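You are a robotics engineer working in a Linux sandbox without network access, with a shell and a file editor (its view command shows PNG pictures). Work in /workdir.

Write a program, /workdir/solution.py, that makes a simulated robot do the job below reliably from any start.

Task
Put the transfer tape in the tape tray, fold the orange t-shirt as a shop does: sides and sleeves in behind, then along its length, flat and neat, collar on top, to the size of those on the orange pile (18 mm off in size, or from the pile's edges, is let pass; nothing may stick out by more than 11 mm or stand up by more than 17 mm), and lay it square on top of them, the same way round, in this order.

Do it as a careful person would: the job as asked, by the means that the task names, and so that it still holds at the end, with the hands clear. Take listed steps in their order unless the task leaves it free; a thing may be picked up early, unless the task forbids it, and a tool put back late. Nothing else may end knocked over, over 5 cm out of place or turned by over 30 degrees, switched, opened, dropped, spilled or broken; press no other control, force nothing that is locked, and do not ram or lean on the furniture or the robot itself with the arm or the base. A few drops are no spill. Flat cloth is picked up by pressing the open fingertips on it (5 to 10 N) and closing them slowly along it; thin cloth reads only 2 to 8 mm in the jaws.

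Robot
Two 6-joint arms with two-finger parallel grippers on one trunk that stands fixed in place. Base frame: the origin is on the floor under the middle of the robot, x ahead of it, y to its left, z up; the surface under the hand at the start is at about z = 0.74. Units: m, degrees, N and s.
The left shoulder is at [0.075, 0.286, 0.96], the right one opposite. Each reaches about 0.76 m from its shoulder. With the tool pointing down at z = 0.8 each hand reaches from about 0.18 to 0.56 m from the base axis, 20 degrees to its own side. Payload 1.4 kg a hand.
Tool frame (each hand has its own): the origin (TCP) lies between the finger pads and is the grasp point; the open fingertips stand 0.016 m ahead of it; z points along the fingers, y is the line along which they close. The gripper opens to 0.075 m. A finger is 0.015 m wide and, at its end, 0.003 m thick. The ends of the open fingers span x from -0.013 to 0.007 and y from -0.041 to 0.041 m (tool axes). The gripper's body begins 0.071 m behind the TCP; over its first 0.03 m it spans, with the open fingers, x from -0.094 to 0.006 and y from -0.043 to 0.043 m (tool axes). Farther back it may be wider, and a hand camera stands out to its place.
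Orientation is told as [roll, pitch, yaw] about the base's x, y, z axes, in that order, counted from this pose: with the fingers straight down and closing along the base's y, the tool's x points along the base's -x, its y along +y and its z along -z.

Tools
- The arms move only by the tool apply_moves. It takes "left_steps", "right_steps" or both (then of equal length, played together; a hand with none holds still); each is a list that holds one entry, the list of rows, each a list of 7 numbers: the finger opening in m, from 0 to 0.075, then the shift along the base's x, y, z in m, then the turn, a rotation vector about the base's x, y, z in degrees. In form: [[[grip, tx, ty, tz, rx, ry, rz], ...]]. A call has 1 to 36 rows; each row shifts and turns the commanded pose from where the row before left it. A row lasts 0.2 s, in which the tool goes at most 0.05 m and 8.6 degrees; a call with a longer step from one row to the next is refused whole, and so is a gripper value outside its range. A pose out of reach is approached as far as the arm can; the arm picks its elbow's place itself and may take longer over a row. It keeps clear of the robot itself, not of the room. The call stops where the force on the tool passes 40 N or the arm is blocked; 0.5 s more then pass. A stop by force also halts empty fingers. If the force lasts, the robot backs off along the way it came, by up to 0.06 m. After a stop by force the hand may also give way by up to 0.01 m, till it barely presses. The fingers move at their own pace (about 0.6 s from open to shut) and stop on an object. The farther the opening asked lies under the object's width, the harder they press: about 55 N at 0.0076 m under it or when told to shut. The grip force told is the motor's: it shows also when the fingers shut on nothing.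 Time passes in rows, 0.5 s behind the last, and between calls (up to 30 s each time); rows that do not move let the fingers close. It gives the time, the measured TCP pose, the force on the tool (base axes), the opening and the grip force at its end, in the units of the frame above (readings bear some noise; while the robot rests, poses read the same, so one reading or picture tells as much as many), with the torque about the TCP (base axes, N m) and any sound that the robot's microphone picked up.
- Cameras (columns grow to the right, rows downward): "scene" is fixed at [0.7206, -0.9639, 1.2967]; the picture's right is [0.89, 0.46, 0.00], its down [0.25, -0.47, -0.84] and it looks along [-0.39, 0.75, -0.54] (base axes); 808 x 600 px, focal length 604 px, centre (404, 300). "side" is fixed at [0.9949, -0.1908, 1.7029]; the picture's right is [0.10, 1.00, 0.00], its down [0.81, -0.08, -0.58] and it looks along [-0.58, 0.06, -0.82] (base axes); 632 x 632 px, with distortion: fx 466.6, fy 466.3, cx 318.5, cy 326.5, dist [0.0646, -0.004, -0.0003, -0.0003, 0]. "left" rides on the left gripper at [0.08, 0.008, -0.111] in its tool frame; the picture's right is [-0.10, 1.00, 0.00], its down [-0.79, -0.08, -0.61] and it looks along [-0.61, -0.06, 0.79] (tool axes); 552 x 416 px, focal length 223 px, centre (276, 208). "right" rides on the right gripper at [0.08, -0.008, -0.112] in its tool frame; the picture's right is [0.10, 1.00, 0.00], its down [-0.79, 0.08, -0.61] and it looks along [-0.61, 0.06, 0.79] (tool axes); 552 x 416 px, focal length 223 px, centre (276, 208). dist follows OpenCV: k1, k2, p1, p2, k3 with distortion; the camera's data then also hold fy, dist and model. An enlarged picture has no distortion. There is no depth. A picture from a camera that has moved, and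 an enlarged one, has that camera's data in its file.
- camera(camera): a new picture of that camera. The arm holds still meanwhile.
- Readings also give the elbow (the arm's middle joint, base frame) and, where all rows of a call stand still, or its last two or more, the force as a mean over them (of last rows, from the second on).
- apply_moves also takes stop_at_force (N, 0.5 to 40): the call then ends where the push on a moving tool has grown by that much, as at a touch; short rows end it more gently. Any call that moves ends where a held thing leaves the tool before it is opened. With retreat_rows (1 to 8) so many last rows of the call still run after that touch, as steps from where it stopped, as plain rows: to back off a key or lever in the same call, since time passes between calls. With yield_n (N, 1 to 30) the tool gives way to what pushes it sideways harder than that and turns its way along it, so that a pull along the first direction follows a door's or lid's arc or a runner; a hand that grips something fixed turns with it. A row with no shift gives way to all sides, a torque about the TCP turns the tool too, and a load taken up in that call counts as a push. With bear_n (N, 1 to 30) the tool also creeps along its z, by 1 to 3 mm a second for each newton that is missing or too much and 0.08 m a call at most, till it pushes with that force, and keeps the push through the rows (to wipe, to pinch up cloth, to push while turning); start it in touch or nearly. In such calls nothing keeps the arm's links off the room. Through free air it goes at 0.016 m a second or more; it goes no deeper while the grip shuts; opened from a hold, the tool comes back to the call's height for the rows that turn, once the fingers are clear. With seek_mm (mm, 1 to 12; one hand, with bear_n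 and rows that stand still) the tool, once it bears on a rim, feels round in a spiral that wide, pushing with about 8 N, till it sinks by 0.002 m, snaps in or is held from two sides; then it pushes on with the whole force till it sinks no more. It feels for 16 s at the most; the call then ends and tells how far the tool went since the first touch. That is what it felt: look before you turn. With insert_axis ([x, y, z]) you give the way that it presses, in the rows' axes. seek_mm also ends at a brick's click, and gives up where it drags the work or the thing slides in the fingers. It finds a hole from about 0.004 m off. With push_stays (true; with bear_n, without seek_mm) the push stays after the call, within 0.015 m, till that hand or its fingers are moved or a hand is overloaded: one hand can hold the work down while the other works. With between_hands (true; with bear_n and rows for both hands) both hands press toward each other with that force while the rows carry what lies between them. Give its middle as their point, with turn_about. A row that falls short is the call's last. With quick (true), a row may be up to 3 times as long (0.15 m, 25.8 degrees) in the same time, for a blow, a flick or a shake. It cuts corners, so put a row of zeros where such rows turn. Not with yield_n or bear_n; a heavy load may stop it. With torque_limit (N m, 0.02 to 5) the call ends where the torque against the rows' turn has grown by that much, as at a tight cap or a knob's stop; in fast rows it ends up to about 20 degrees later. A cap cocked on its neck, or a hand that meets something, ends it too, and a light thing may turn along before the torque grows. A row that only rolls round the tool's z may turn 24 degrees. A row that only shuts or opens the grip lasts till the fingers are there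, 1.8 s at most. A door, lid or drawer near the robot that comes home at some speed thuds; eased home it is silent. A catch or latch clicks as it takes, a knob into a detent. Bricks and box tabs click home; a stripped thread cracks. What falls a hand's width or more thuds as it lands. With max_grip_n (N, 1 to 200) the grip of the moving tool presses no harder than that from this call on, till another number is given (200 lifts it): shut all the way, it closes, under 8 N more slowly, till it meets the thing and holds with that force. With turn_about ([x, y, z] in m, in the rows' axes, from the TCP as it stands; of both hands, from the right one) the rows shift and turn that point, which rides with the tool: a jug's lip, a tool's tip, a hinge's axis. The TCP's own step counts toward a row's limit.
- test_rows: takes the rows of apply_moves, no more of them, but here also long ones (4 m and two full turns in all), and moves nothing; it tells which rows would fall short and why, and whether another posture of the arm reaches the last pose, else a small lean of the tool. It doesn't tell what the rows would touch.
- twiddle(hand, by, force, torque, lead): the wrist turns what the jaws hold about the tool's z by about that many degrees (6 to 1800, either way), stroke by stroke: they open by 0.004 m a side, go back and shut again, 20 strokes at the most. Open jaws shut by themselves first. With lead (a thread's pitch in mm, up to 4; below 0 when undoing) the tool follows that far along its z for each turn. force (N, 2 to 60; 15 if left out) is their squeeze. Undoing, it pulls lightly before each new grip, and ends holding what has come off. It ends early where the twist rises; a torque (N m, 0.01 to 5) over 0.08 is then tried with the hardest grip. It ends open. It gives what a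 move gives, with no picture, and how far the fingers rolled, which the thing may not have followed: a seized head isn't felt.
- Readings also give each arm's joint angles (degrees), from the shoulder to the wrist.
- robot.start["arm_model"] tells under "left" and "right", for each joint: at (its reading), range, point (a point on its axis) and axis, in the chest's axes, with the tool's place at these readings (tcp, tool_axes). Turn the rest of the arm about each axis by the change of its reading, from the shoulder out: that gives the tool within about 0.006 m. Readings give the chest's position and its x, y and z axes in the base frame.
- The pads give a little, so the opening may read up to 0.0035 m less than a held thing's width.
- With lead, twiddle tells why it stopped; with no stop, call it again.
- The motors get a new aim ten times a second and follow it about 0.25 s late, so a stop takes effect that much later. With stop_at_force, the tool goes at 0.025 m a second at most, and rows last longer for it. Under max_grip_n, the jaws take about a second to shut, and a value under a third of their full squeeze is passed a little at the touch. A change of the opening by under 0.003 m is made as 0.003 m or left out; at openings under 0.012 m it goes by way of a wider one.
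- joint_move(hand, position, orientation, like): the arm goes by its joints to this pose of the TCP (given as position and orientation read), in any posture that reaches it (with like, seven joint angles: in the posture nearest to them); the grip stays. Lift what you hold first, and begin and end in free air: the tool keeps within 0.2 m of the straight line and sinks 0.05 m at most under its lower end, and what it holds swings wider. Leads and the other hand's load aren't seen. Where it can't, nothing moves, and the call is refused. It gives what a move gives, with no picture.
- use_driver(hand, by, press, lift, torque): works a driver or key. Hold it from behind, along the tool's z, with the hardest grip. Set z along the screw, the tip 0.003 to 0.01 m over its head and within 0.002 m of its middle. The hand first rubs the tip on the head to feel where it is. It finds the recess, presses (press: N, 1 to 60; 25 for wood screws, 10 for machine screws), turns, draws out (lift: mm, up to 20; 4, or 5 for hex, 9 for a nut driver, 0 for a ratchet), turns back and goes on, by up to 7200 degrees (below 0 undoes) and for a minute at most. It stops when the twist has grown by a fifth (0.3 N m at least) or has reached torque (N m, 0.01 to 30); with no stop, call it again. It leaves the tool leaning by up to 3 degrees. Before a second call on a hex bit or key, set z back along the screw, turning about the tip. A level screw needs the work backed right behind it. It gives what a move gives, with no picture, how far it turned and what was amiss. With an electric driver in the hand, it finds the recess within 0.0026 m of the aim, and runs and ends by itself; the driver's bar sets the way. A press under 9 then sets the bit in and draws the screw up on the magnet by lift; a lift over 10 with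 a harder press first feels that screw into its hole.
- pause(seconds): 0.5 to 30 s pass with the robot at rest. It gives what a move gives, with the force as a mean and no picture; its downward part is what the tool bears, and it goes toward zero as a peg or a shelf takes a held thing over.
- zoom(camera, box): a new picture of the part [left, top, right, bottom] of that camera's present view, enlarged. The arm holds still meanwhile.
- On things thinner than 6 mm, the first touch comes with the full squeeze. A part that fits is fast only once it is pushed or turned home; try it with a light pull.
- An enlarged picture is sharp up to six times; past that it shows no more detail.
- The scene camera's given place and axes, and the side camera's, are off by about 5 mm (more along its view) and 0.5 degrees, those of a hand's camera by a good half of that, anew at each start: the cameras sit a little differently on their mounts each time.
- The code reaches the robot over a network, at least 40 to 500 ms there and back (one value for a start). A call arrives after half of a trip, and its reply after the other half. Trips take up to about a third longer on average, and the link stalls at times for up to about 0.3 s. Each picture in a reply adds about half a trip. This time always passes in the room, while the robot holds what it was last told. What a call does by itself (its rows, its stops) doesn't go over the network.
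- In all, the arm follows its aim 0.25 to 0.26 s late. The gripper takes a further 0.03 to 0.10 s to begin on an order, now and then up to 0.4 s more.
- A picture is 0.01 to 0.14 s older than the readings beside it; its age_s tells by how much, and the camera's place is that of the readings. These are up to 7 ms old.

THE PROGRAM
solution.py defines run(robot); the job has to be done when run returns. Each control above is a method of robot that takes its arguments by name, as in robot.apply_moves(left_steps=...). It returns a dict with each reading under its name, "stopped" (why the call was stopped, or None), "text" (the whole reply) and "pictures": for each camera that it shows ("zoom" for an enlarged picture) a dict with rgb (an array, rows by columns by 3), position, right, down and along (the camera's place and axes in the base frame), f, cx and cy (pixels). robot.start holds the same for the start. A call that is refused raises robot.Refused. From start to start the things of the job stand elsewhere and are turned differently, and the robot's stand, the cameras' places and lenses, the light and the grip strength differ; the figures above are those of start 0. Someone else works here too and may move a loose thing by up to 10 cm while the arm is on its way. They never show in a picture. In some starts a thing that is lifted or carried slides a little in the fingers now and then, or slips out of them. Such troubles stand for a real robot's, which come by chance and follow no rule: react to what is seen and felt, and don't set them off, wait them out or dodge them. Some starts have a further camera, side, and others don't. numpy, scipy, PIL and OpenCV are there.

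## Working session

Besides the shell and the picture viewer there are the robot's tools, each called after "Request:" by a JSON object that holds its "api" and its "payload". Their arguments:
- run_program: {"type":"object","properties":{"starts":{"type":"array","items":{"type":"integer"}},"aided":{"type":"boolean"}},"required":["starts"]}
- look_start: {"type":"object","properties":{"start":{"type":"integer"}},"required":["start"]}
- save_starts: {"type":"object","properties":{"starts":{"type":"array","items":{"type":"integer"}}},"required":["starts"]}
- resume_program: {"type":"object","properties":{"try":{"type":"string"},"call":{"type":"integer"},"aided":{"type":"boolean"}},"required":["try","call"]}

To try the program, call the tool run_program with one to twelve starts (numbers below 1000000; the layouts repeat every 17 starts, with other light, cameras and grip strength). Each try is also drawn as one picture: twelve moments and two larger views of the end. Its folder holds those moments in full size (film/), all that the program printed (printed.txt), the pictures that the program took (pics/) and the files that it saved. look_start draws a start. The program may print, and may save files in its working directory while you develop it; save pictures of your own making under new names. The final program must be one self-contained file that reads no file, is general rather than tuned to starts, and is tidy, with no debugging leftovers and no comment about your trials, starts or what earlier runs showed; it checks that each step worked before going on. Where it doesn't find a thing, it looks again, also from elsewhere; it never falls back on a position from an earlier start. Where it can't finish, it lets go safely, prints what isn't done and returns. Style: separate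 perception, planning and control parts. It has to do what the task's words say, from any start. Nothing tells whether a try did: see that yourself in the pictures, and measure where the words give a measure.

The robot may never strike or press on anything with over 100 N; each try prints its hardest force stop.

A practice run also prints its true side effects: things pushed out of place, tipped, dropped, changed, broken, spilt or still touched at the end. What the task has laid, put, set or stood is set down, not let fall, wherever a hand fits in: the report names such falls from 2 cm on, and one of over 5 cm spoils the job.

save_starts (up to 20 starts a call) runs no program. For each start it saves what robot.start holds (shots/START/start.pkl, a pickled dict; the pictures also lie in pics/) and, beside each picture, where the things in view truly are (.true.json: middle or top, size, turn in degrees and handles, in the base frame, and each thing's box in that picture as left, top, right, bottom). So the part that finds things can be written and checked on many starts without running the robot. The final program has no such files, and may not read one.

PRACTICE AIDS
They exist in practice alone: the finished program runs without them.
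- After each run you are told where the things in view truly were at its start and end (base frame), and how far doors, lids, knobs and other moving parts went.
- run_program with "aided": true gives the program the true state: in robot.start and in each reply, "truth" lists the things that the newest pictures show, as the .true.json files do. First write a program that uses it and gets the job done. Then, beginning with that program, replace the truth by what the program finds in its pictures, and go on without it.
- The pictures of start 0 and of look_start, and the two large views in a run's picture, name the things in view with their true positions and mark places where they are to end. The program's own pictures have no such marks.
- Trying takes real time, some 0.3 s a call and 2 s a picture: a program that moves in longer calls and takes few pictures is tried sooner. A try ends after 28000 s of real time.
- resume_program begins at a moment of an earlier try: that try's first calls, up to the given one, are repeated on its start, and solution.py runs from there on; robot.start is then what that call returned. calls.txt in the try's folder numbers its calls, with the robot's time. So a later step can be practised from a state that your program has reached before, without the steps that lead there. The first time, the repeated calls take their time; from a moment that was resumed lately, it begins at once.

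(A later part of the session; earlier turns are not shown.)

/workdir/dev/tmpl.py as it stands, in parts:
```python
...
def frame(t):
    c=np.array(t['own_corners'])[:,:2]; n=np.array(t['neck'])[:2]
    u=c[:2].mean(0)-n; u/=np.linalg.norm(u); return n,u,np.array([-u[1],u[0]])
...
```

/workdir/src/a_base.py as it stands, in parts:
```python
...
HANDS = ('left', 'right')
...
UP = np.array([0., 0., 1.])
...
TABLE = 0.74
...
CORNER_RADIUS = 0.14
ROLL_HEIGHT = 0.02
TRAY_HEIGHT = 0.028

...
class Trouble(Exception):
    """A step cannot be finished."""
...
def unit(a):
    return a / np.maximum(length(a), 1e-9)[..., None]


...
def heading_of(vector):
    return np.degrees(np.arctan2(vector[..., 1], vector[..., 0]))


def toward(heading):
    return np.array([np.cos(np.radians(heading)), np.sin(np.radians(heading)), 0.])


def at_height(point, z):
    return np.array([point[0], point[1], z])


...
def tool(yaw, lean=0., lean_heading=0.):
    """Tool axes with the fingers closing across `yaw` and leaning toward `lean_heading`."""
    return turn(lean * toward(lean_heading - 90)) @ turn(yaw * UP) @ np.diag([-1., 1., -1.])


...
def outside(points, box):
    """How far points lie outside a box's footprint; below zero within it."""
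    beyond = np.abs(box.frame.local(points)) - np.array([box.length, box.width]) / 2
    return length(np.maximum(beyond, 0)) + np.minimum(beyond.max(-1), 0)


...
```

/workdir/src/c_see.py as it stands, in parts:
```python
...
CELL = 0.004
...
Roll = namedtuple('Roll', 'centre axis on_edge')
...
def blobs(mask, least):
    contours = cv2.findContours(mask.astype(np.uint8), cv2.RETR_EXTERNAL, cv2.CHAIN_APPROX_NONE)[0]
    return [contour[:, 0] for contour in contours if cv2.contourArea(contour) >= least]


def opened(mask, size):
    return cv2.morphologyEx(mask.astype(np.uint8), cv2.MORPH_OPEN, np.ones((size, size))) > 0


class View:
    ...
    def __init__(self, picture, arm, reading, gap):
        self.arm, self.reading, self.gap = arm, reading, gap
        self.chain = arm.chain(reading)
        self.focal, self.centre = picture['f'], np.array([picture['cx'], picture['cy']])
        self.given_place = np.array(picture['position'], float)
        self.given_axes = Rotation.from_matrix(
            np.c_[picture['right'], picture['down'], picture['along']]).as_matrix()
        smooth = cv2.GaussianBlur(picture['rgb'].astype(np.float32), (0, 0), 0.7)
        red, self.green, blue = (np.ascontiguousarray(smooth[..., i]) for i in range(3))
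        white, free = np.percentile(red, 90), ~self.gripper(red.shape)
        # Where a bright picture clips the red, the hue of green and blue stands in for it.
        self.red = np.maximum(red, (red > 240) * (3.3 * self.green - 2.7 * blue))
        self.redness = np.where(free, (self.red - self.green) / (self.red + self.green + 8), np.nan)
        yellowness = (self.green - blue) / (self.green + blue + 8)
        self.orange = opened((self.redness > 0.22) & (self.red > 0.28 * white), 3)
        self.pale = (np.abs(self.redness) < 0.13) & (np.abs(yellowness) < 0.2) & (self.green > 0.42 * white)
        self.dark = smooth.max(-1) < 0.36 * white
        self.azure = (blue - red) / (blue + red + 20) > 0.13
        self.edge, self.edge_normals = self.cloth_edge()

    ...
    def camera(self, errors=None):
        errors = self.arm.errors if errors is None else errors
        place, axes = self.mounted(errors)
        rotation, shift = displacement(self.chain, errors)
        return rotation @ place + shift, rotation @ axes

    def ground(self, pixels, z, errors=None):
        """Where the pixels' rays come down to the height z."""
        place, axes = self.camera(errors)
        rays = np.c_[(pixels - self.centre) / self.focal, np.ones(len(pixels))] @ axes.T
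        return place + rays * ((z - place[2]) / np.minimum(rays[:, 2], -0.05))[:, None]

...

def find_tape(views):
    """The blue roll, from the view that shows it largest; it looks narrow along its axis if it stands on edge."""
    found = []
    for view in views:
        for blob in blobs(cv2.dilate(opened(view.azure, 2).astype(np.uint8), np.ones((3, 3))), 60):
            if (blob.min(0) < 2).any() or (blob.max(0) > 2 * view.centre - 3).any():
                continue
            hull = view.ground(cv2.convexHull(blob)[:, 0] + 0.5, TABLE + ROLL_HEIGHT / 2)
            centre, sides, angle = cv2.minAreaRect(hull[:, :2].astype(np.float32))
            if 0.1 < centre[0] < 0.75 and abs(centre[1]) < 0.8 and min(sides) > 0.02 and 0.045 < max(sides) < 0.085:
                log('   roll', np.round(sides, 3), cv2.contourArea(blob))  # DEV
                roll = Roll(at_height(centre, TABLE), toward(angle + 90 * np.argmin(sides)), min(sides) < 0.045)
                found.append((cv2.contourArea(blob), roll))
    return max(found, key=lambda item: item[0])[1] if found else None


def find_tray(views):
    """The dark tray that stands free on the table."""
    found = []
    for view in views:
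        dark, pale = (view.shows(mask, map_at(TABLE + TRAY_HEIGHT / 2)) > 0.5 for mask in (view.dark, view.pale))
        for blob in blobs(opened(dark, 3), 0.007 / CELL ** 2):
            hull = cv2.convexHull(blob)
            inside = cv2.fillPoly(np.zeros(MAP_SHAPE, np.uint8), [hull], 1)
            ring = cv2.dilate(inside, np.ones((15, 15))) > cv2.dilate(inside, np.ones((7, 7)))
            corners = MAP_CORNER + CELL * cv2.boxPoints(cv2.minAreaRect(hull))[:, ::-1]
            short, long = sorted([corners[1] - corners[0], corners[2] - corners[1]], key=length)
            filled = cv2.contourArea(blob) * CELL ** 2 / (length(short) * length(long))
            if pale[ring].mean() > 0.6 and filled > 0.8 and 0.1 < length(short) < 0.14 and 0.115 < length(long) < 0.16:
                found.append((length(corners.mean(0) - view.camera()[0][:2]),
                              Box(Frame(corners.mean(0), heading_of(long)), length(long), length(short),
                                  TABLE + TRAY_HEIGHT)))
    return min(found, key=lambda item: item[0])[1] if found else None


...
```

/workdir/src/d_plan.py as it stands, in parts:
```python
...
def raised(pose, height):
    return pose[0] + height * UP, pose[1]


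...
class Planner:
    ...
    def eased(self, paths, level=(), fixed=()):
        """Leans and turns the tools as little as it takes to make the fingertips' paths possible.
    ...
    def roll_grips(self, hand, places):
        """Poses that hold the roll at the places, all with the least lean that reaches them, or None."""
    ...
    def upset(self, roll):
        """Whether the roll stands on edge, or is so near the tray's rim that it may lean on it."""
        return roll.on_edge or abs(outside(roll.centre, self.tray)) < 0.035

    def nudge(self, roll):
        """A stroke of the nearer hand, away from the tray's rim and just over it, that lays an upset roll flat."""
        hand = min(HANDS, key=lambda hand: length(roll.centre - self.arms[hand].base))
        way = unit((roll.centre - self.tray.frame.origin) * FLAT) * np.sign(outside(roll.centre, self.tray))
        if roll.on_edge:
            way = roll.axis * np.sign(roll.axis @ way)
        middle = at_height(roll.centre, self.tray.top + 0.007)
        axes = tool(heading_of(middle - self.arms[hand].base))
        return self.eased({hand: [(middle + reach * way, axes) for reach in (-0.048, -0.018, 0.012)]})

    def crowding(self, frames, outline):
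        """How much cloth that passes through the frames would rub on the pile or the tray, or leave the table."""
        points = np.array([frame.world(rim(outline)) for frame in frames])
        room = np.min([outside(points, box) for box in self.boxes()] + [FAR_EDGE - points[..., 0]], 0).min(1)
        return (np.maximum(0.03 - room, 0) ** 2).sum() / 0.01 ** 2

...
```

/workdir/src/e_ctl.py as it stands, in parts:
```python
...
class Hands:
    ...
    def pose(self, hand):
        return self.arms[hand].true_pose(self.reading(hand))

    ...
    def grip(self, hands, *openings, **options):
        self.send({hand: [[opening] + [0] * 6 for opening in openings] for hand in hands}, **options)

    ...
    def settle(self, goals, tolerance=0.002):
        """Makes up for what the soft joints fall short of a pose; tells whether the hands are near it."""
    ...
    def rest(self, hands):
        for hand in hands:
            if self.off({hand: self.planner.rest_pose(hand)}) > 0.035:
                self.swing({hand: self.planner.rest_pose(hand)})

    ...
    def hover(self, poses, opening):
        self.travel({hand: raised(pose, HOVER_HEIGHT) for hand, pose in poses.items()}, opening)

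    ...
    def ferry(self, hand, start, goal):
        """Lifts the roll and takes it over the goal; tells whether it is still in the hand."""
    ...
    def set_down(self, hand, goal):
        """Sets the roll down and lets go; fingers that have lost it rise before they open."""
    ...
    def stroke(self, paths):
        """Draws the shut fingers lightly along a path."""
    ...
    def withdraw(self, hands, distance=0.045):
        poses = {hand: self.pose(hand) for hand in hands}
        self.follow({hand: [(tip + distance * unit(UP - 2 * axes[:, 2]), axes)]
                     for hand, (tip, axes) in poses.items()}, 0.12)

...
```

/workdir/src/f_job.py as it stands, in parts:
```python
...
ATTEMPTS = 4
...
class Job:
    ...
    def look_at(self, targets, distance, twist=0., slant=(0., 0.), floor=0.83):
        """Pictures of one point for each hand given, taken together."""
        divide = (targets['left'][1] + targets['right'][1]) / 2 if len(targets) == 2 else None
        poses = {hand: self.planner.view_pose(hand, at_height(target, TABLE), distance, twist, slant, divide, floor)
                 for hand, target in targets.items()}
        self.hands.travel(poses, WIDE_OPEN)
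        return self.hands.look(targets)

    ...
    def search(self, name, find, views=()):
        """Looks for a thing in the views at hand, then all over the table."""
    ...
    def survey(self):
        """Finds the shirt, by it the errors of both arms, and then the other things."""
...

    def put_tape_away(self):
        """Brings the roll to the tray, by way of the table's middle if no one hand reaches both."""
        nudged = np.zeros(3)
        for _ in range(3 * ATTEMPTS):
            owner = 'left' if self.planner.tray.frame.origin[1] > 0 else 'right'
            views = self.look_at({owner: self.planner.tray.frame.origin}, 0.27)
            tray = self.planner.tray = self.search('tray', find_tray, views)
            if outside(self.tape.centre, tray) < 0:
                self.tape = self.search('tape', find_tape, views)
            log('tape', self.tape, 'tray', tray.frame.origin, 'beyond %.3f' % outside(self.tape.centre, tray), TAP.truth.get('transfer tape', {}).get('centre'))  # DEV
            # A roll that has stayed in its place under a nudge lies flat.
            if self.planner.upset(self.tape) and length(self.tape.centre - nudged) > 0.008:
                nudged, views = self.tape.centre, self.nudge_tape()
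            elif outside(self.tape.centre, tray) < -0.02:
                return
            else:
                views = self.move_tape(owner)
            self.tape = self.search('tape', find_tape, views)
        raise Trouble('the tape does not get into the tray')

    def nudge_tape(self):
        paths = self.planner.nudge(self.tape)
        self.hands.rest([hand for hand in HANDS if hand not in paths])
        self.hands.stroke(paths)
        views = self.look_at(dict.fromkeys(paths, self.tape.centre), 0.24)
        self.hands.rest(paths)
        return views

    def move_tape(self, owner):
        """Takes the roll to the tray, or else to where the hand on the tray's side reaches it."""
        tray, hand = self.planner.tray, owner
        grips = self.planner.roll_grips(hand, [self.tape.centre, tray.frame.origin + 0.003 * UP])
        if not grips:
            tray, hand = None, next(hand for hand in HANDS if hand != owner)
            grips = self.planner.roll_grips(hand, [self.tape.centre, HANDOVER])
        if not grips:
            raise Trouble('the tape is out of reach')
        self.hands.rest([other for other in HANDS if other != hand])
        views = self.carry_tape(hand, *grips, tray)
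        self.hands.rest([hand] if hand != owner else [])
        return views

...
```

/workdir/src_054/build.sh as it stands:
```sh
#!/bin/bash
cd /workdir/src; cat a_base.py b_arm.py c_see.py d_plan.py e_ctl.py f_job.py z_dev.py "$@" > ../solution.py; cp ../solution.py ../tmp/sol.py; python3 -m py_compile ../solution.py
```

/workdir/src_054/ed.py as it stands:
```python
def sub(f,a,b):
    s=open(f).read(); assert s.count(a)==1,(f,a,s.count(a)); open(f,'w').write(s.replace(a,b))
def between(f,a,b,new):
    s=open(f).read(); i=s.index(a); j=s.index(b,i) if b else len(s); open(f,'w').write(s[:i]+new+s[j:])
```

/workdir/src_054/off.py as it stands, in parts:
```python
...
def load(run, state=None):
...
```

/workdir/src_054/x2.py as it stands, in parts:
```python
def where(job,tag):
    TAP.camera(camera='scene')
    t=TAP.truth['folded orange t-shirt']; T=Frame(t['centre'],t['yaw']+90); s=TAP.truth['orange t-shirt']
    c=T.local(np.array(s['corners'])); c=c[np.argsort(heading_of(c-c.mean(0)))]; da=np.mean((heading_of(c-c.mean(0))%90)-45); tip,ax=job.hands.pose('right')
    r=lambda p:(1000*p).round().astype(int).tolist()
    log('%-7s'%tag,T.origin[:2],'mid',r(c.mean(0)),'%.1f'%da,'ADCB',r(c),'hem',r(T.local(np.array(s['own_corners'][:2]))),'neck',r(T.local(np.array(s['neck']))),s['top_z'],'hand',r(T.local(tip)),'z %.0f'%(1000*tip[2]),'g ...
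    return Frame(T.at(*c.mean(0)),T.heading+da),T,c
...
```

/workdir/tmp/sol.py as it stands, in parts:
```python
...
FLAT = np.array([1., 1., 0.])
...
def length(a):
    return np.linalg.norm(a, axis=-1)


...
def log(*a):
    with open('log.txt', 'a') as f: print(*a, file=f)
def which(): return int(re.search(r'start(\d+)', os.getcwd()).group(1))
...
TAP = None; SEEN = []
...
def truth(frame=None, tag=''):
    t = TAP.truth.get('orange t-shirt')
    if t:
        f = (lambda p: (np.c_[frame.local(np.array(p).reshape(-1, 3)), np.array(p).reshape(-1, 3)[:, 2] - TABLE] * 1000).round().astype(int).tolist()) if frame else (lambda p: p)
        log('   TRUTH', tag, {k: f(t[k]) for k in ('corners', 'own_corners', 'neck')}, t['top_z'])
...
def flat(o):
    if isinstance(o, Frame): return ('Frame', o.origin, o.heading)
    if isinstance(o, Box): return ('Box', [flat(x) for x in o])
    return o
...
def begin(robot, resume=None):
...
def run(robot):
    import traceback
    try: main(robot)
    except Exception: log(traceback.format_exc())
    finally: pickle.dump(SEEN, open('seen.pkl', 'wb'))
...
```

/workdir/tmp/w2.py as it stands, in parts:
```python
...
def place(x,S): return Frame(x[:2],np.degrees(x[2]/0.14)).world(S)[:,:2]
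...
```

View /workdir/tmp/m.png

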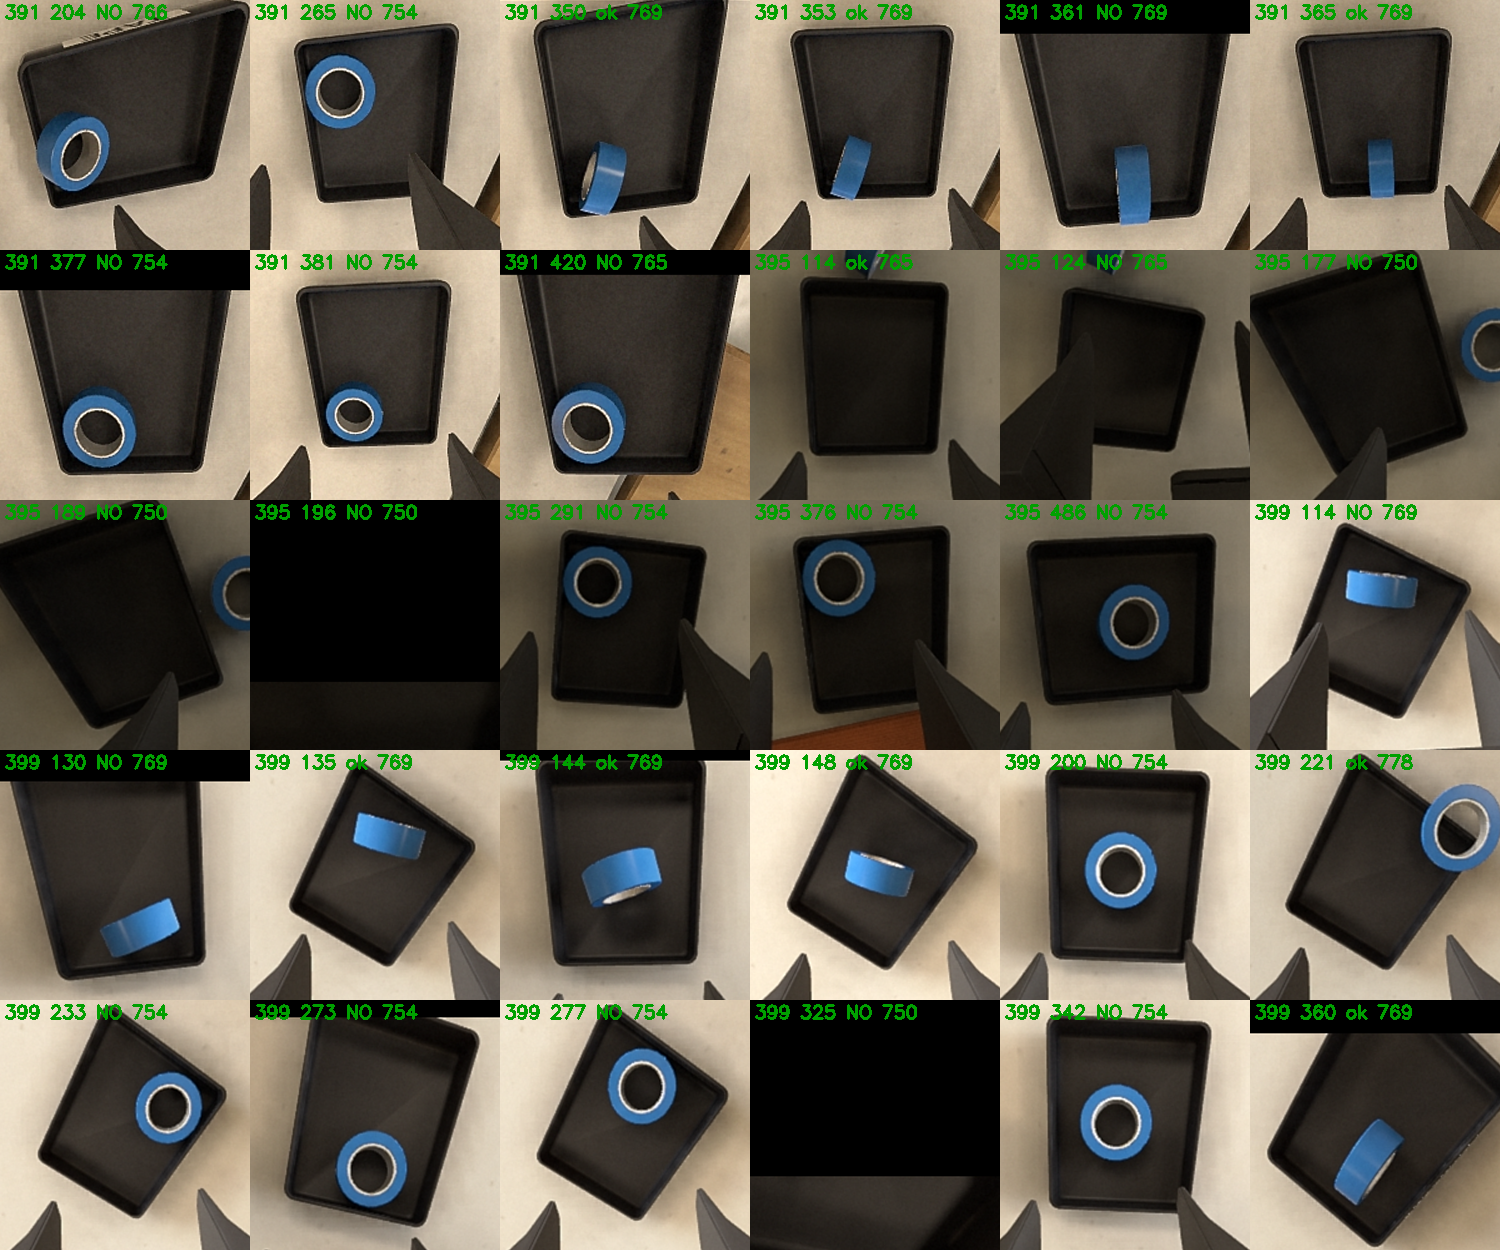

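```bash
cd /workdir/src; cat ed.py; python3 - <<'EOF'
from ed import *
sub('c_see.py',"self.dark = smooth.max(-1) < 0.36 * white","self.dark = free & (smooth.max(-1) < 0.36 * white)")
sub('c_see.py',"filled = cv2.contourArea(blob) * CELL ** 2 / (length(short) * length(long))","filled = cv2.contourArea(hull) * CELL ** 2 / (length(short) * length(long))")
EOF
cp ../tmp/sol.py ../tmp/sol_old.py; ./build.sh x8.py; cd ..; cat > tmp/t2.py <<'EOF'
import sys; sys.path.insert(0,'/workdir/src')
from off import *
import sol_old
sol.log=lambda *a:None
import glob,os
from multiprocessing import Pool
def one(run):
    arms,views=load(run); out=[]
    for v in views:
        t=v.truth.get('tape tray')
        if not t: continue
        f=find_tray([v]); c=v.camera()[0]
        new=v.dark; v.dark=cv2.GaussianBlur(v.rgb.astype(np.float32),(0,0),0.7); v.dark=v.dark.max(-1)<0.36*np.percentile(v.dark[...,0],90)
        g=sol_old.find_tray([v])
        e=lambda f: -1 if f is None else 1000*length((f.frame.origin-t['centre'])*FLAT)
        out.append((run,v.call,v.hand,length((c-t['centre'])*FLAT),c[2],e(f),e(g),v.gap))
    return out
runs=[os.path.basename(d) for d in sorted(glob.glob('/workdir/runs/05[46]_start*')) if os.path.exists(d+'/seen.pkl')]
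with Pool(4) as p: R=sum(p.map(one,runs),[])
A=np.array([r[3:] for r in R])
near=(A[:,0]<0.06)&(A[:,1]>0.98)&(A[:,4]>0.07)
for k,n in ((2,'new'),(3,'old')):
    f=A[:,k]>=0; print(n,'found',f.sum(),'near found',(f&near).sum(),'of',near.sum(),'err near p50/90/max',np.percentile(A[f&near,k],[50,90,100]).round(1),'all',np.percentile(A[f,k],[50,90,99,100]).round(1))
for r in R:
    if r[5]>30 or (r[3]<0.06 and r[4]>0.98 and r[7]>0.07 and (r[5]<0 or r[5]>12)): print(r[:3],np.round(r[3:],3))
EOF
nproc; python3 tmp/t2.py
```

```text
def sub(f,a,b):
    s=open(f).read(); assert s.count(a)==1,(f,a,s.count(a)); open(f,'w').write(s.replace(a,b))
def between(f,a,b,new):
    s=open(f).read(); i=s.index(a); j=s.index(b,i) if b else len(s); open(f,'w').write(s[:i]+new+s[j:])
2
new found 293 near found 63 of 64 err near p50/90/max [2.2 5.  8.2] all [ 2.8  6.1 15.3 22.4]
old found 170 near found 40 of 64 err near p50/90/max [2.8 4.5 6. ] all [2.8 5.5 8.  8.2]
('056_start399', 130, 'left') [ 0.03   0.981 -1.    -1.     0.075]
```

```bash
cd /workdir/src; python3 - <<'EOF'
from ed import *
between('c_see.py','def find_tape(views):','def find_tray(views):','''def roll_in(view, blob, height=ROLL_HEIGHT):
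    """The roll that a blob shows, if it has its size; one that stands on edge is higher, and narrow along its axis."""
    hull = view.ground(cv2.convexHull(blob)[:, 0] + 0.5, TABLE + height / 2)
    centre, sides, angle = cv2.minAreaRect(hull[:, :2].astype(np.float32))
    if min(sides) < 0.045 and height < ROLL_DIAMETER:
        return roll_in(view, blob, ROLL_DIAMETER)
    if 0.1 < centre[0] < 0.75 and abs(centre[1]) < 0.8 and min(sides) > 0.018 and 0.045 < max(sides) < 0.085:
        log('   roll', np.round(sides, 3), cv2.contourArea(blob))  # DEV
        return Roll(at_height(centre, TABLE), toward(angle + 90 * np.argmin(sides)), height == ROLL_DIAMETER)
    return None


def find_tape(views):
    """The blue roll, from the view that shows it largest."""
    found = [(cv2.contourArea(blob), roll_in(view, blob)) for view in views
             for blob in blobs(cv2.dilate(opened(view.azure, 2).astype(np.uint8), np.ones((3, 3))), 60)
             if (blob.min(0) >= 2).all() and (blob.max(0) <= 2 * view.centre - 3).all()]
    return max((item for item in found if item[1]), key=lambda item: item[0], default=(0, None))[1]


''')
sub('a_base.py','ROLL_HEIGHT = 0.02\n','ROLL_HEIGHT, ROLL_DIAMETER = 0.02, 0.05\n')
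between('d_plan.py','    def nudge(self, roll):','    def crowding(','''    def nudge(self, hand, roll):
        """A stroke away from the tray's rim and just over it that lays an upset roll flat.

        Against a roll on edge it rises, as the roll's top does when it tips.
        """
        way = unit((roll.centre - self.tray.frame.origin) * FLAT) * np.sign(outside(roll.centre, self.tray))
        steps = ((-0.048, 0), (-0.018, 0), (0.012, 0))
        if roll.on_edge:
            way, steps = roll.axis * np.sign(roll.axis @ way), ((-0.04, -0.002), (-0.022, -0.002), (0.018, 0.018))
        middle = at_height(roll.centre, self.tray.top + 0.009)
        axes = tool(heading_of(middle - self.arms[hand].base))
        return self.eased({hand: [(middle + reach * way + rise * UP, axes) for reach, rise in steps]})

''')
between('f_job.py','    def put_tape_away(self):','    def move_tape(','''    def put_tape_away(self):
        """Brings the roll to the tray, by way of the table's middle if no one hand reaches both."""
        nudged = [np.zeros(3)]
        for _ in range(3 * ATTEMPTS):
            owner = 'left' if self.planner.tray.frame.origin[1] > 0 else 'right'
            views = self.look_at({owner: self.planner.tray.frame.origin}, 0.27)
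            tray = self.planner.tray = self.search('tray', find_tray, views)
            if outside(self.tape.centre, tray) < 0:
                self.tape = self.search('tape', find_tape, views)
            log('tape', self.tape, 'tray', tray.frame.origin, 'beyond %.3f' % outside(self.tape.centre, tray), TAP.truth.get('transfer tape', {}).get('centre'))  # DEV
            stayed_flat = length(self.tape.centre - nudged[-1]) < 0.008 and not self.tape.on_edge
            if self.planner.upset(self.tape) and not stayed_flat and len(nudged) <= ATTEMPTS:
                nudged.append(self.tape.centre)
                views = self.nudge_tape()
            elif outside(self.tape.centre, tray) < -0.012:
                return
            else:
                views = self.move_tape(owner)
            self.tape = self.search('tape', find_tape, views)
        raise Trouble('the tape does not get into the tray')

    def nudge_tape(self):
        """One try at laying an upset roll flat, after a look from straight above; gives pictures of the place."""
        hand = 'left' if self.tape.centre[1] > 0 else 'right'
        self.hands.rest([other for other in HANDS if other != hand])
        self.tape = self.search('tape', find_tape, self.look_at({hand: self.tape.centre}, 0.24))
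        log('   nudge', self.tape, TAP.truth.get('transfer tape', {}).get('centre'))  # DEV
        self.hands.stroke(self.planner.nudge(hand, self.tape))
        views = self.look_at({hand: self.tape.centre}, 0.24)
        self.hands.rest([hand])
        return views

''')
EOF
cat > x8.py <<'EOF'
def main(robot):
    job = begin(robot); hands = job.hands; pl = job.planner
    job.survey(); job.put_tape_away()
    rng = np.random.default_rng(which() + 1)
    for n in range(8):
        tray = pl.tray; side = rng.integers(4) * 90 + rng.uniform(-35, 35); off = rng.uniform(-0.02, 0.012)
        d = toward(side); r = min(np.array([tray.length, tray.width]) / 2 / np.maximum(np.abs(tray.frame.axes @ d), 1e-6))
        spot = tray.frame.origin + (r + off) * d
        for k in range(3):
            # bring the roll to the middle with a finger in its hole
            if outside(job.tape.centre, tray) < -0.046 or outside(job.tape.centre, tray) > 0: break
            ax = tool(heading_of(job.tape.centre - hands.arms['left'].base))
            p = pl.eased({'left': [(at_height(job.tape.centre, 0.754), ax), (at_height(tray.frame.origin + 0.008 * unit((tray.frame.origin - job.tape.centre) * FLAT), 0.754), ax)]})
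            hands.stroke(p)
            job.tape = job.search('tape', find_tape, job.look_at({'left': tray.frame.origin}, 0.24))
        tr = pl.tray; pl.tray = None; grips = pl.roll_grips('left', [job.tape.centre + 0.004 * UP, spot]); pl.tray = tr
        if not grips or outside(job.tape.centre, tray) > -0.044:
            log('SKIP', outside(job.tape.centre, tray)); continue
        g, goal = grips
        hands.hover({'left': g}, 0.066); hands.settle({'left': raised(g, 0.025)}); hands.settle({'left': g}); hands.grip(['left'], 0, max_grip_n=15)
        if hands.ferry('left', hands.pose('left'), goal): hands.grip(['left'], 0.062, 0.062, max_grip_n=200)
        else: hands.set_down('left', goal)
        hands.withdraw(['left'])
        views = job.look_at({'left': hands.pose('left')[0]}, 0.24); job.tape = job.search('tape', find_tape, views)
        log('DROP', n, 'side %.0f off %.0f' % (side, 1000 * off), TAP.truth['transfer tape']['centre'], TAP.truth['tape tray']['centre'])
        try: job.put_tape_away()
        except Trouble as e: log('TROUBLE', e)
        log('AFTER', n, TAP.truth['transfer tape']['centre'], TAP.truth['tape tray']['centre'], TAP.truth['tape tray']['yaw'])
EOF
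./build.sh x8.py
```

```text
(no output)
```

Request:
{"api": "run_program", "payload": {"starts": [391,395,399,411], "aided": true}}

```text
start 391: the program ran to its end; ended at 545 s after 488 calls; force stops 0; side effects: none; picture: runs/057_start391/film.png
truly, at the start (base frame, m): transfer tape middle [0.602, -0.542, 0.75], turned -166.0 degrees; tape tray top [0.5, 0.3, 0.744], turned -90.0 degrees; orange t-shirt middle [0.42, -0.09, 0.742], its own corners (two of the hem, then the upper outer ends) [[0.691, -0.255, 0.742], [0.667, 0.109, 0.743], [0.276, 0.176, 0.743], [0.311, -0.372, 0.743]], the middle of its top edge [0.196, -0.104, 0.742], 100% lying open; folded orange t-shirt middle [0.277, -0.566, 0.771], turned -91.0 degrees; folded orange t-shirt middle [0.275, -0.576, 0.75], turned -94.0 degrees; tape tray middle [0.5, 0.3, 0.754], turned -90.0 degrees
truly, at the end (base frame, m): transfer tape middle [0.526, 0.299, 0.754], turned 30.0 degrees; tape tray top [0.5, 0.3, 0.744], turned -90.0 degrees; orange t-shirt middle [0.42, -0.09, 0.742], its own corners (two of the hem, then the upper outer ends) [[0.691, -0.255, 0.742], [0.667, 0.109, 0.743], [0.276, 0.176, 0.742], [0.311, -0.372, 0.742]], the middle of its top edge [0.196, -0.104, 0.742], 100% lying open; tape tray middle [0.5, 0.3, 0.754], turned -90.0 degrees; folded orange t-shirt middle [0.277, -0.566, 0.771], turned -91.0 degrees; folded orange t-shirt middle [0.275, -0.576, 0.75], turned -94.0 degrees
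truly, parts that move: blue mailer tuck flap turns from 90 (shut) to 0 (open) degrees: -0 at the start, -0 to -0 on the way, -0 at the end

start 395: the program ran to its end; ended at 595 s after 462 calls; force stops 0; side effects: none; picture: runs/057_start395/film.png
truly, at the start (base frame, m): transfer tape middle [0.505, -0.285, 0.75], turned -176.0 degrees; tape tray top [0.55, 0.35, 0.744], turned -90.0 degrees; orange t-shirt middle [0.415, -0.042, 0.742], its own corners (two of the hem, then the upper outer ends) [[0.678, -0.219, 0.742], [0.671, 0.145, 0.743], [0.283, 0.229, 0.743], [0.294, -0.319, 0.743]], the middle of its top edge [0.191, -0.047, 0.742], 100% lying open; folded orange t-shirt middle [0.359, -0.536, 0.771], turned -88.0 degrees; folded orange t-shirt middle [0.357, -0.544, 0.75], turned -91.0 degrees; tape tray middle [0.55, 0.35, 0.754], turned -90.0 degrees
truly, at the end (base frame, m): transfer tape middle [0.554, 0.348, 0.754], turned -77.0 degrees; tape tray top [0.548, 0.347, 0.744], turned -90.0 degrees; orange t-shirt middle [0.415, -0.042, 0.742], its own corners (two of the hem, then the upper outer ends) [[0.678, -0.219, 0.742], [0.671, 0.145, 0.743], [0.282, 0.23, 0.742], [0.294, -0.319, 0.742]], the middle of its top edge [0.191, -0.047, 0.742], 100% lying open; tape tray middle [0.548, 0.347, 0.754], turned -90.0 degrees; folded orange t-shirt middle [0.359, -0.536, 0.771], turned -88.0 degrees; folded orange t-shirt middle [0.357, -0.544, 0.75], turned -91.0 degrees
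The tape is not in the hand.

start 399: the program ran to its end; ended at 570 s after 445 calls; force stops 0; side effects: none; picture: runs/057_start399/film.png
truly, at the start (base frame, m): transfer tape middle [0.534, -0.359, 0.75], turned -86.0 degrees; tape tray top [0.55, 0.5, 0.744], turned -90.0 degrees; orange t-shirt middle [0.475, 0.08, 0.742], its own corners (two of the hem, then the upper outer ends) [[0.741, -0.094, 0.742], [0.728, 0.27, 0.743], [0.339, 0.35, 0.743], [0.357, -0.199, 0.743]], the middle of its top edge [0.251, 0.072, 0.742], 100% lying open; folded orange t-shirt middle [0.322, -0.356, 0.771], turned -84.0 degrees; folded orange t-shirt middle [0.324, -0.36, 0.75], turned -86.0 degrees; tape tray middle [0.55, 0.5, 0.754], turned -90.0 degrees
truly, at the end (base frame, m): transfer tape middle [0.633, 0.453, 0.765], turned -92.0 degrees; tape tray top [0.549, 0.498, 0.744], turned -90.0 degrees; orange t-shirt middle [0.475, 0.08, 0.742], its own corners (two of the hem, then the upper outer ends) [[0.741, -0.094, 0.742], [0.728, 0.27, 0.743], [0.339, 0.35, 0.742], [0.357, -0.198, 0.742]], the middle of its top edge [0.251, 0.072, 0.742], 100% lying open; folded orange t-shirt middle [0.322, -0.356, 0.771], turned -84.0 degrees; folded orange t-shirt middle [0.324, -0.36, 0.75], turned -86.0 degrees

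start 411: the program ran to its end; ended at 393 s after 328 calls; force stops 0; side effects: transfer tape was let fall 3 cm into its place; picture: runs/057_start411/film.png
truly, at the start (base frame, m): transfer tape middle [0.529, -0.421, 0.75], turned -23.0 degrees; tape tray top [0.5, 0.45, 0.744], turned -90.0 degrees; orange t-shirt middle [0.429, 0.049, 0.742], its own corners (two of the hem, then the upper outer ends) [[0.678, -0.147, 0.742], [0.698, 0.217, 0.743], [0.318, 0.331, 0.743], [0.287, -0.217, 0.743]], the middle of its top edge [0.205, 0.062, 0.742], 100% lying open; folded orange t-shirt middle [0.318, -0.399, 0.771], turned -82.0 degrees; folded orange t-shirt middle [0.32, -0.402, 0.75], turned -85.0 degrees; tape tray middle [0.5, 0.45, 0.754], turned -90.0 degrees
truly, at the end (base frame, m): transfer tape middle [0.43, 0.432, 0.754], turned -10.0 degrees; tape tray top [0.458, 0.453, 0.744], turned -93.0 degrees; orange t-shirt middle [0.423, 0.056, 0.742], its own corners (two of the hem, then the upper outer ends) [[0.655, -0.146, 0.742], [0.693, 0.213, 0.742], [0.317, 0.334, 0.741], [0.296, -0.207, 0.742]], the middle of its top edge [0.202, 0.068, 0.742], 100% lying open; folded orange t-shirt middle [0.318, -0.399, 0.771], turned -82.0 degrees; folded orange t-shirt middle [0.32, -0.402, 0.75], turned -85.0 degrees; tape tray middle [0.458, 0.453, 0.754], turned -93.0 degrees
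truly, parts that move: blue mailer tuck flap turns from 90 (shut) to 0 (open) degrees: -0 at the start, -0 to -0 on the way, -0 at the end
```

```bash
cd /workdir; for d in runs/057_start*; do echo "=== $d"; grep -E "DROP|AFTER|TROUBLE|stroked|nudge|SKIP|Error|taken" $d/log.txt | sed -E 's/Roll\(centre=array\(//; s/axis=array//; s/ +/ /g; s/\(np.float.*//; s/on_edge=//; s/, 0.74 \]\)//; s/, 0. \]\)//' | cut -c1-110 | tr '\n' '|' | sed 's/|DROP/\nDROP/g; s/|SKIP/\nSKIP/g'; echo; done
```

```text
=== runs/057_start391
 taken [ 0.6042 -0.545 0.7468] 0.0493| taken [ 0.4284 -0.0063 0.7477] 0.0504
DROP 0 side 264 off 9 [0.516, 0.161, 0.75] [0.5, 0.3, 0.754]| taken [0.517 0.168 0.7474] 0.0513|AFTER 0 [0.507, 0.298, 0.754] [0.5, 0.3, 0.754] -90.0
DROP 1 side 68 off -1 [0.528, 0.362, 0.778] [0.5, 0.3, 0.754]| nudge [0.5281, 0.3621, ([-0.0664, 0.9978, False) [0.528, 0.362, 0.778]| stroked [-2.8 0.2 -4.2] | nudge [0.5257, 0.3316, ([0.0354, 0.9994, False) [0.521, 0.328, 0.754]| stroked [-1.8 -1.1 -7.8] |AFTER 1 [0.521, 0.328, 0.754] [0.5, 0.3, 0.754] -90.0| stroked [-2.6 2.5 -6. ] 
DROP 2 side 279 off 6 [0.508, 0.222, 0.765] [0.5, 0.3, 0.754]| nudge [0.5105, 0.2206, ([-0.0303, 0.9995, True) [0.508, 0.222, 0.765]| stroked [-0.9 1.8 -3.4] | nudge [0.5119, 0.1962, ([-0.4385, 0.8987, False) [0.509, 0.193, 0.75]| stroked [ 0.1 1.6 -0.5] | taken [0.5103 0.1896 0.7458] 0.0505|AFTER 2 [0.501, 0.297, 0.754] [0.5, 0.3, 0.754] -90.0
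DROP 3 side -16 off 9 [0.587, 0.288, 0.765] [0.5, 0.3, 0.754]| nudge [0.5876, 0.288 , ([0.9956, 0.0939, True) [0.587, 0.288, 0.765]| stroked [-2.2 0.5 -3.1] | taken [0.6194 0.294 0.7478] 0.051|AFTER 3 [0.507, 0.298, 0.754] [0.5, 0.3, 0.754] -90.0
DROP 4 side 166 off -3 [0.366, 0.302, 0.75] [0.5, 0.3, 0.754]| taken [0.3672 0.3032 0.747 ] 0.0508|AFTER 4 [0.501, 0.302, 0.754] [0.5, 0.3, 0.754] -90.0
DROP 5 side 252 off -11 [0.491, 0.267, 0.769] [0.5, 0.3, 0.754]| nudge [0.4944, 0.2675, ([0.1151, 0.9933, True) [0.491, 0.267, 0.769]| stroked [-2.8 -0.8 -8.2] |AFTER 5 [0.494, 0.293, 0.754] [0.5, 0.3, 0.754] -90.0
DROP 6 side 91 off -4 [0.499, 0.332, 0.769] [0.5, 0.3, 0.754]| nudge [0.5027, 0.3329, ([-0.1214, 0.9926, True) [0.499, 0.332, 0.769]| stroked [-4.1 0.8 -8.8] |AFTER 6 [0.502, 0.303, 0.754] [0.5, 0.3, 0.754] -90.0
DROP 7 side 290 off -18 [0.525, 0.271, 0.769] [0.5, 0.3, 0.754]| nudge [0.5289, 0.271 , ([0.3278, 0.9448, True) [0.525, 0.271, 0.769]| stroked [-2.8 -0.8 -5.9] | nudge [0.5264, 0.2967, ([0.079 , 0.9969, False) [0.526, 0.299, 0.754]| stroked [-1.6 -1.1 -6.1] |AFTER 7 [0.526, 0.299, 0.754] [0.5, 0.3, 0.754] -90.0|
=== runs/057_start395
 taken [ 0.508 -0.2846 0.7473] 0.0492| taken [ 0.5115 -0.2037 0.7508] 0.0513
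DROP 0 side 160 off 5 [0.429, 0.378, 0.75] [0.55, 0.35, 0.754]| taken [0.4334 0.3807 0.7479] 0.0508|AFTER 0 [0.547, 0.351, 0.754] [0.55, 0.35, 0.754] -90.0
DROP 1 side 64 off 0 [0.588, 0.449, 0.765] [0.55, 0.35, 0.754]| nudge [0.5862, 0.4513, ([-0.8865, 0.4627, True) [0.588, 0.449, 0.765]| stroked [-0.7 -0.9 -6.8] | taken [0.5586 0.4789 0.7469] 0.0499|AFTER 1 [0.547, 0.35, 0.754] [0.55, 0.35, 0.754] -90.0
DROP 2 side -17 off -8 [0.54, 0.348, 0.754] [0.55, 0.35, 0.754]|AFTER 2 [0.54, 0.348, 0.754] [0.55, 0.35, 0.754] -90.0
DROP 3 side 209 off -2 [0.496, 0.322, 0.778] [0.55, 0.35, 0.754]| nudge [0.5096, 0.3211, ([-0.9988, 0.0481, False) [0.496, 0.322, 0.778]| stroked [-0.8 0. -1.9] |AFTER 3 [0.534, 0.335, 0.754] [0.55, 0.35, 0.754] -90.0| stroked [-0.7 -0.3 1.6] 
DROP 4 side 72 off 9 [0.583, 0.453, 0.75] [0.55, 0.35, 0.754]| nudge [0.581 , 0.4553, ([-0.4462, 0.8949, False) [0.583, 0.453, 0.75]| stroked [ 1.3 -1.6 1.7] | taken [0.5837 0.4623 0.7444] 0.0513|AFTER 4 [0.547, 0.35, 0.754] [0.55, 0.35, 0.754] -90.0
DROP 5 side 188 off -11 [0.526, 0.387, 0.769] [0.55, 0.35, 0.754]| nudge [0.54 , 0.3896, ([1. , 0.0033, False) [0.526, 0.387, 0.769]| stroked [-0.3 1.4 -1.9] |AFTER 5 [0.531, 0.351, 0.769] [0.55, 0.35, 0.754] -90.0
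DROP 6 side 255 off -18 [0.522, 0.314, 0.769] [0.55, 0.349, 0.754]| nudge [0.5364, 0.3146, ([0.9978, 0.0669, False) [0.522, 0.314, 0.769]| stroked [-0.1 0.1 -1.2] |AFTER 6 [0.533, 0.353, 0.769] [0.55, 0.349, 0.754] -90.0
DROP 7 side 68 off 5 [0.607, 0.417, 0.765] [0.55, 0.349, 0.754]| nudge [0.6067, 0.4136, ([0.8175, 0.5759, False) [0.607, 0.417, 0.765]| stroked [ 0.9 2.5 -1.3] | nudge [0.61 , 0.4265, ([0.5305, 0.8477, True) [0.61, 0.427, 0.765]| stroked [-1.2 -0.1 -4.2] | taken [0.6266 0.4569 0.7483] 0.0511|AFTER 7 [0.554, 0.348, 0.754] [0.548, 0.347, 0.754] -90.0|
=== runs/057_start399
 taken [ 0.5373 -0.3586 0.7471] 0.0502| taken [ 0.4225 -0.0075 0.7489] 0.049
DROP 0 side 278 off 11 [0.563, 0.414, 0.765] [0.55, 0.5, 0.754]| nudge [0.563 , 0.4149, ([-0.028 , 0.9996, True) [0.563, 0.414, 0.765]| stroked [-0.3 2.2 -5.4] | taken [0.5731 0.382 0.7469] 0.0502|AFTER 0 [0.548, 0.501, 0.754] [0.55, 0.5, 0.754] -90.0
DROP 1 side -8 off -9 [0.53, 0.48, 0.754] [0.55, 0.5, 0.754]|AFTER 1 [0.53, 0.48, 0.754] [0.55, 0.5, 0.754] -90.0| stroked [-1.1 -1.7 -1.3] 
DROP 2 side 85 off -8 [0.562, 0.564, 0.778] [0.55, 0.5, 0.754]| nudge [0.5667, 0.5592, ([0.5618, 0.8273, False) [0.562, 0.564, 0.778]| stroked [0.4 2.3 1. ] |AFTER 2 [0.567, 0.522, 0.754] [0.55, 0.5, 0.754] -90.0| stroked [ 1. 0.6 -4.2] 
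DROP 3 side 24 off -1 [0.633, 0.453, 0.765] [0.549, 0.498, 0.754]|TROUBLE the tape does not get into the tray|AFTER 3 [0.633, 0.453, 0.765] [0.549, 0.498, 0.754] -90.0
SKIP 0.042962355613708564
SKIP 0.042962355613708564
SKIP 0.042962355613708564
SKIP 0.042962355613708564|
=== runs/057_start411
 taken [ 0.5263 -0.4244 0.7458] 0.0504| taken [ 0.4317 -0.0054 0.7477] 0.0491
DROP 0 side 270 off -15 [0.512, 0.415, 0.769] [0.5, 0.45, 0.754]| nudge [0.5118, 0.416 , ([-0.6845, 0.729 , True) [0.512, 0.415, 0.769]| stroked [-4.2 -0.7 -8.2] |AFTER 0 [0.488, 0.451, 0.754] [0.5, 0.45, 0.754] -90.0
DROP 1 side 152 off 1 [0.381, 0.486, 0.75] [0.5, 0.45, 0.754]| taken [0.3833 0.4912 0.7472] 0.0504|AFTER 1 [0.5, 0.451, 0.754] [0.5, 0.45, 0.754] -90.0
DROP 2 side 279 off -19 [0.504, 0.408, 0.766] [0.5, 0.45, 0.754]| nudge [0.5008, 0.4114, ([-0.1217, 0.9926, False) [0.504, 0.408, 0.766]| stroked [-0.2 -2.7 -2.3] |AFTER 2 [0.504, 0.425, 0.754] [0.5, 0.45, 0.754] -90.0| stroked [ 2.6 -4.2 0.1] 
DROP 3 side 288 off -12 [0.506, 0.415, 0.754] [0.501, 0.449, 0.754]| nudge [0.5106, 0.4166, ([-0.14 , 0.9902, False) [0.506, 0.415, 0.754]| stroked [ 0.1 -0.8 -2.4] |AFTER 3 [0.506, 0.415, 0.754] [0.501, 0.449, 0.754] -90.0| stroked [ 3. -2.3 0.5] 
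DROP 4 side 282 off -11 [0.515, 0.403, 0.767] [0.5, 0.449, 0.754]| nudge [0.5154, 0.4033, ([-0.0311, 0.9995, False) [0.515, 0.403, 0.767]| stroked [-0. -0. -1.9] |AFTER 4 [0.515, 0.418, 0.754] [0.5, 0.449, 0.754] -90.0| stroked [ 4.3 -3.8 -4.3] 
DROP 5 side 202 off -11 [0.478, 0.431, 0.769] [0.501, 0.448, 0.754]|AFTER 5 [0.478, 0.431, 0.769] [0.501, 0.448, 0.754] -90.0| stroked [-19.2 -11.6 -7.8] 
SKIP 0.008462922573089587
SKIP 0.008462922573089587|
```

```bash
cd /workdir; grep -A14 "DROP 3" runs/057_start399/log.txt | cut -c1-220; cat > tmp/t3.py <<'EOF'
import sys; sys.path.insert(0,'/workdir/src')
from off import *
sol.log=lambda *a:None
import glob,os
from multiprocessing import Pool
def one(run):
    arms,views=load(run); out=[]
    for v in views:
        r=v.truth.get('transfer tape')
        if not r or v.gap<0.07: continue
        for blob in blobs(cv2.dilate(opened(v.azure,2).astype(np.uint8),np.ones((3,3))),60):
            if not((blob.min(0)>=2).all() and (blob.max(0)<=2*v.centre-3).all()): continue
            f=roll_in(v,blob)
            if not f or length((f.centre-r['centre'])*FLAT)>0.06: continue
            side=lambda b,z: sorted(cv2.minAreaRect(v.ground(cv2.convexHull(b)[:,0]+0.5,z)[:,:2].astype(np.float32))[1])
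            inside=cv2.erode(cv2.fillPoly(np.zeros(v.azure.shape,np.uint8),[blob],1),np.ones((5,5)))>0
            hs=blobs(inside&~v.azure,4); h=side(max(hs,key=cv2.contourArea),0.765) if hs else (0,0)
            c=v.camera()[0]; d=c-r['centre']
            out.append((r['centre'][2],cv2.contourArea(blob),np.degrees(np.arctan2(length(d[:2]),d[2])),*side(blob,0.75),*h,f.on_edge,length((f.centre-r['centre'])*FLAT),int(run[-3:]),v.call))
    return out
runs=[os.path.basename(d) for d in sorted(glob.glob('/workdir/runs/05[467]_start*')) if os.path.exists(d+'/seen.pkl')]
with Pool(2) as p: A=np.array(sum(p.map(one,runs),[]))
np.save('/workdir/tmp/rolls.npy',A)
import matplotlib; matplotlib.use('Agg'); import matplotlib.pyplot as plt
f,ax=plt.subplots(1,3,figsize=(15,5))
col=np.where(A[:,0]<0.757,'g',np.where(A[:,0]>0.775,'c',np.where((np.abs(A[:,0]-0.765)<0.0005)|(np.abs(A[:,0]-0.769)<0.0005),'r','orange')))
ax[0].scatter(A[:,2],1000*A[:,3],c=col,s=8); ax[1].scatter(A[:,2],1000*A[:,5],c=col,s=8); ax[2].scatter(A[:,1],1000*A[:,5],c=col,s=8)
plt.tight_layout(); plt.savefig('/workdir/tmp/m.png')
EOF
python3 tmp/t3.py
```

```text
DROP 3 side 24 off -1 [0.633, 0.453, 0.765] [0.549, 0.498, 0.754]
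tape Roll(centre=array([0.655 , 0.4647, 0.74  ]), axis=array([-0.9575,  0.2883,  0.    ]), on_edge=False) tray [0.548 0.498 0.742] beyond 0.051 [0.633, 0.453, 0.765]
   grip left [0.6599 0.466  0.751 ] [ 0.6195  0.1713 -0.766 ] seen None
   roll [0.058 0.048] 193.0
   roll [0.077 0.054] 486.5
tape Roll(centre=array([0.6549, 0.4641, 0.74  ]), axis=array([-0.9605,  0.2781,  0.    ]), on_edge=False) tray [0.554 0.502 0.742] beyond 0.039 [0.633, 0.453, 0.765]
   grip left [0.6595 0.4653 0.7508] [ 0.5667  0.1561 -0.809 ] seen None
   roll [0.057 0.042] 181.0
   roll [0.076 0.054] 487.5
tape Roll(centre=array([0.6551, 0.4627, 0.74  ]), axis=array([-0.9589,  0.2837,  0.    ]), on_edge=False) tray [0.548 0.502 0.742] beyond 0.051 [0.633, 0.453, 0.765]
   grip left [0.6596 0.464  0.7508] [ 0.567   0.1549 -0.809 ] seen None
   roll [0.057 0.043] 184.5
   roll [0.079 0.052] 492.5
tape Roll(centre=array([0.6546, 0.4642, 0.74  ]), axis=array([-0.9474,  0.3201,  0.    ]), on_edge=False) tray [0.554 0.498 0.742] beyond 0.039 [0.633, 0.453, 0.765]
   grip left [0.6592 0.4654 0.7508] [ 0.5666  0.1563 -0.809 ] seen NoneTraceback (most recent call last):
  File "/workdir/tmp/t3.py", line 24, in <module>
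    import matplotlib; matplotlib.use('Agg'); import matplotlib.pyplot as plt
    ^^^^^^^^^^^^^^^^^
ModuleNotFoundError: No module named 'matplotlib'
```

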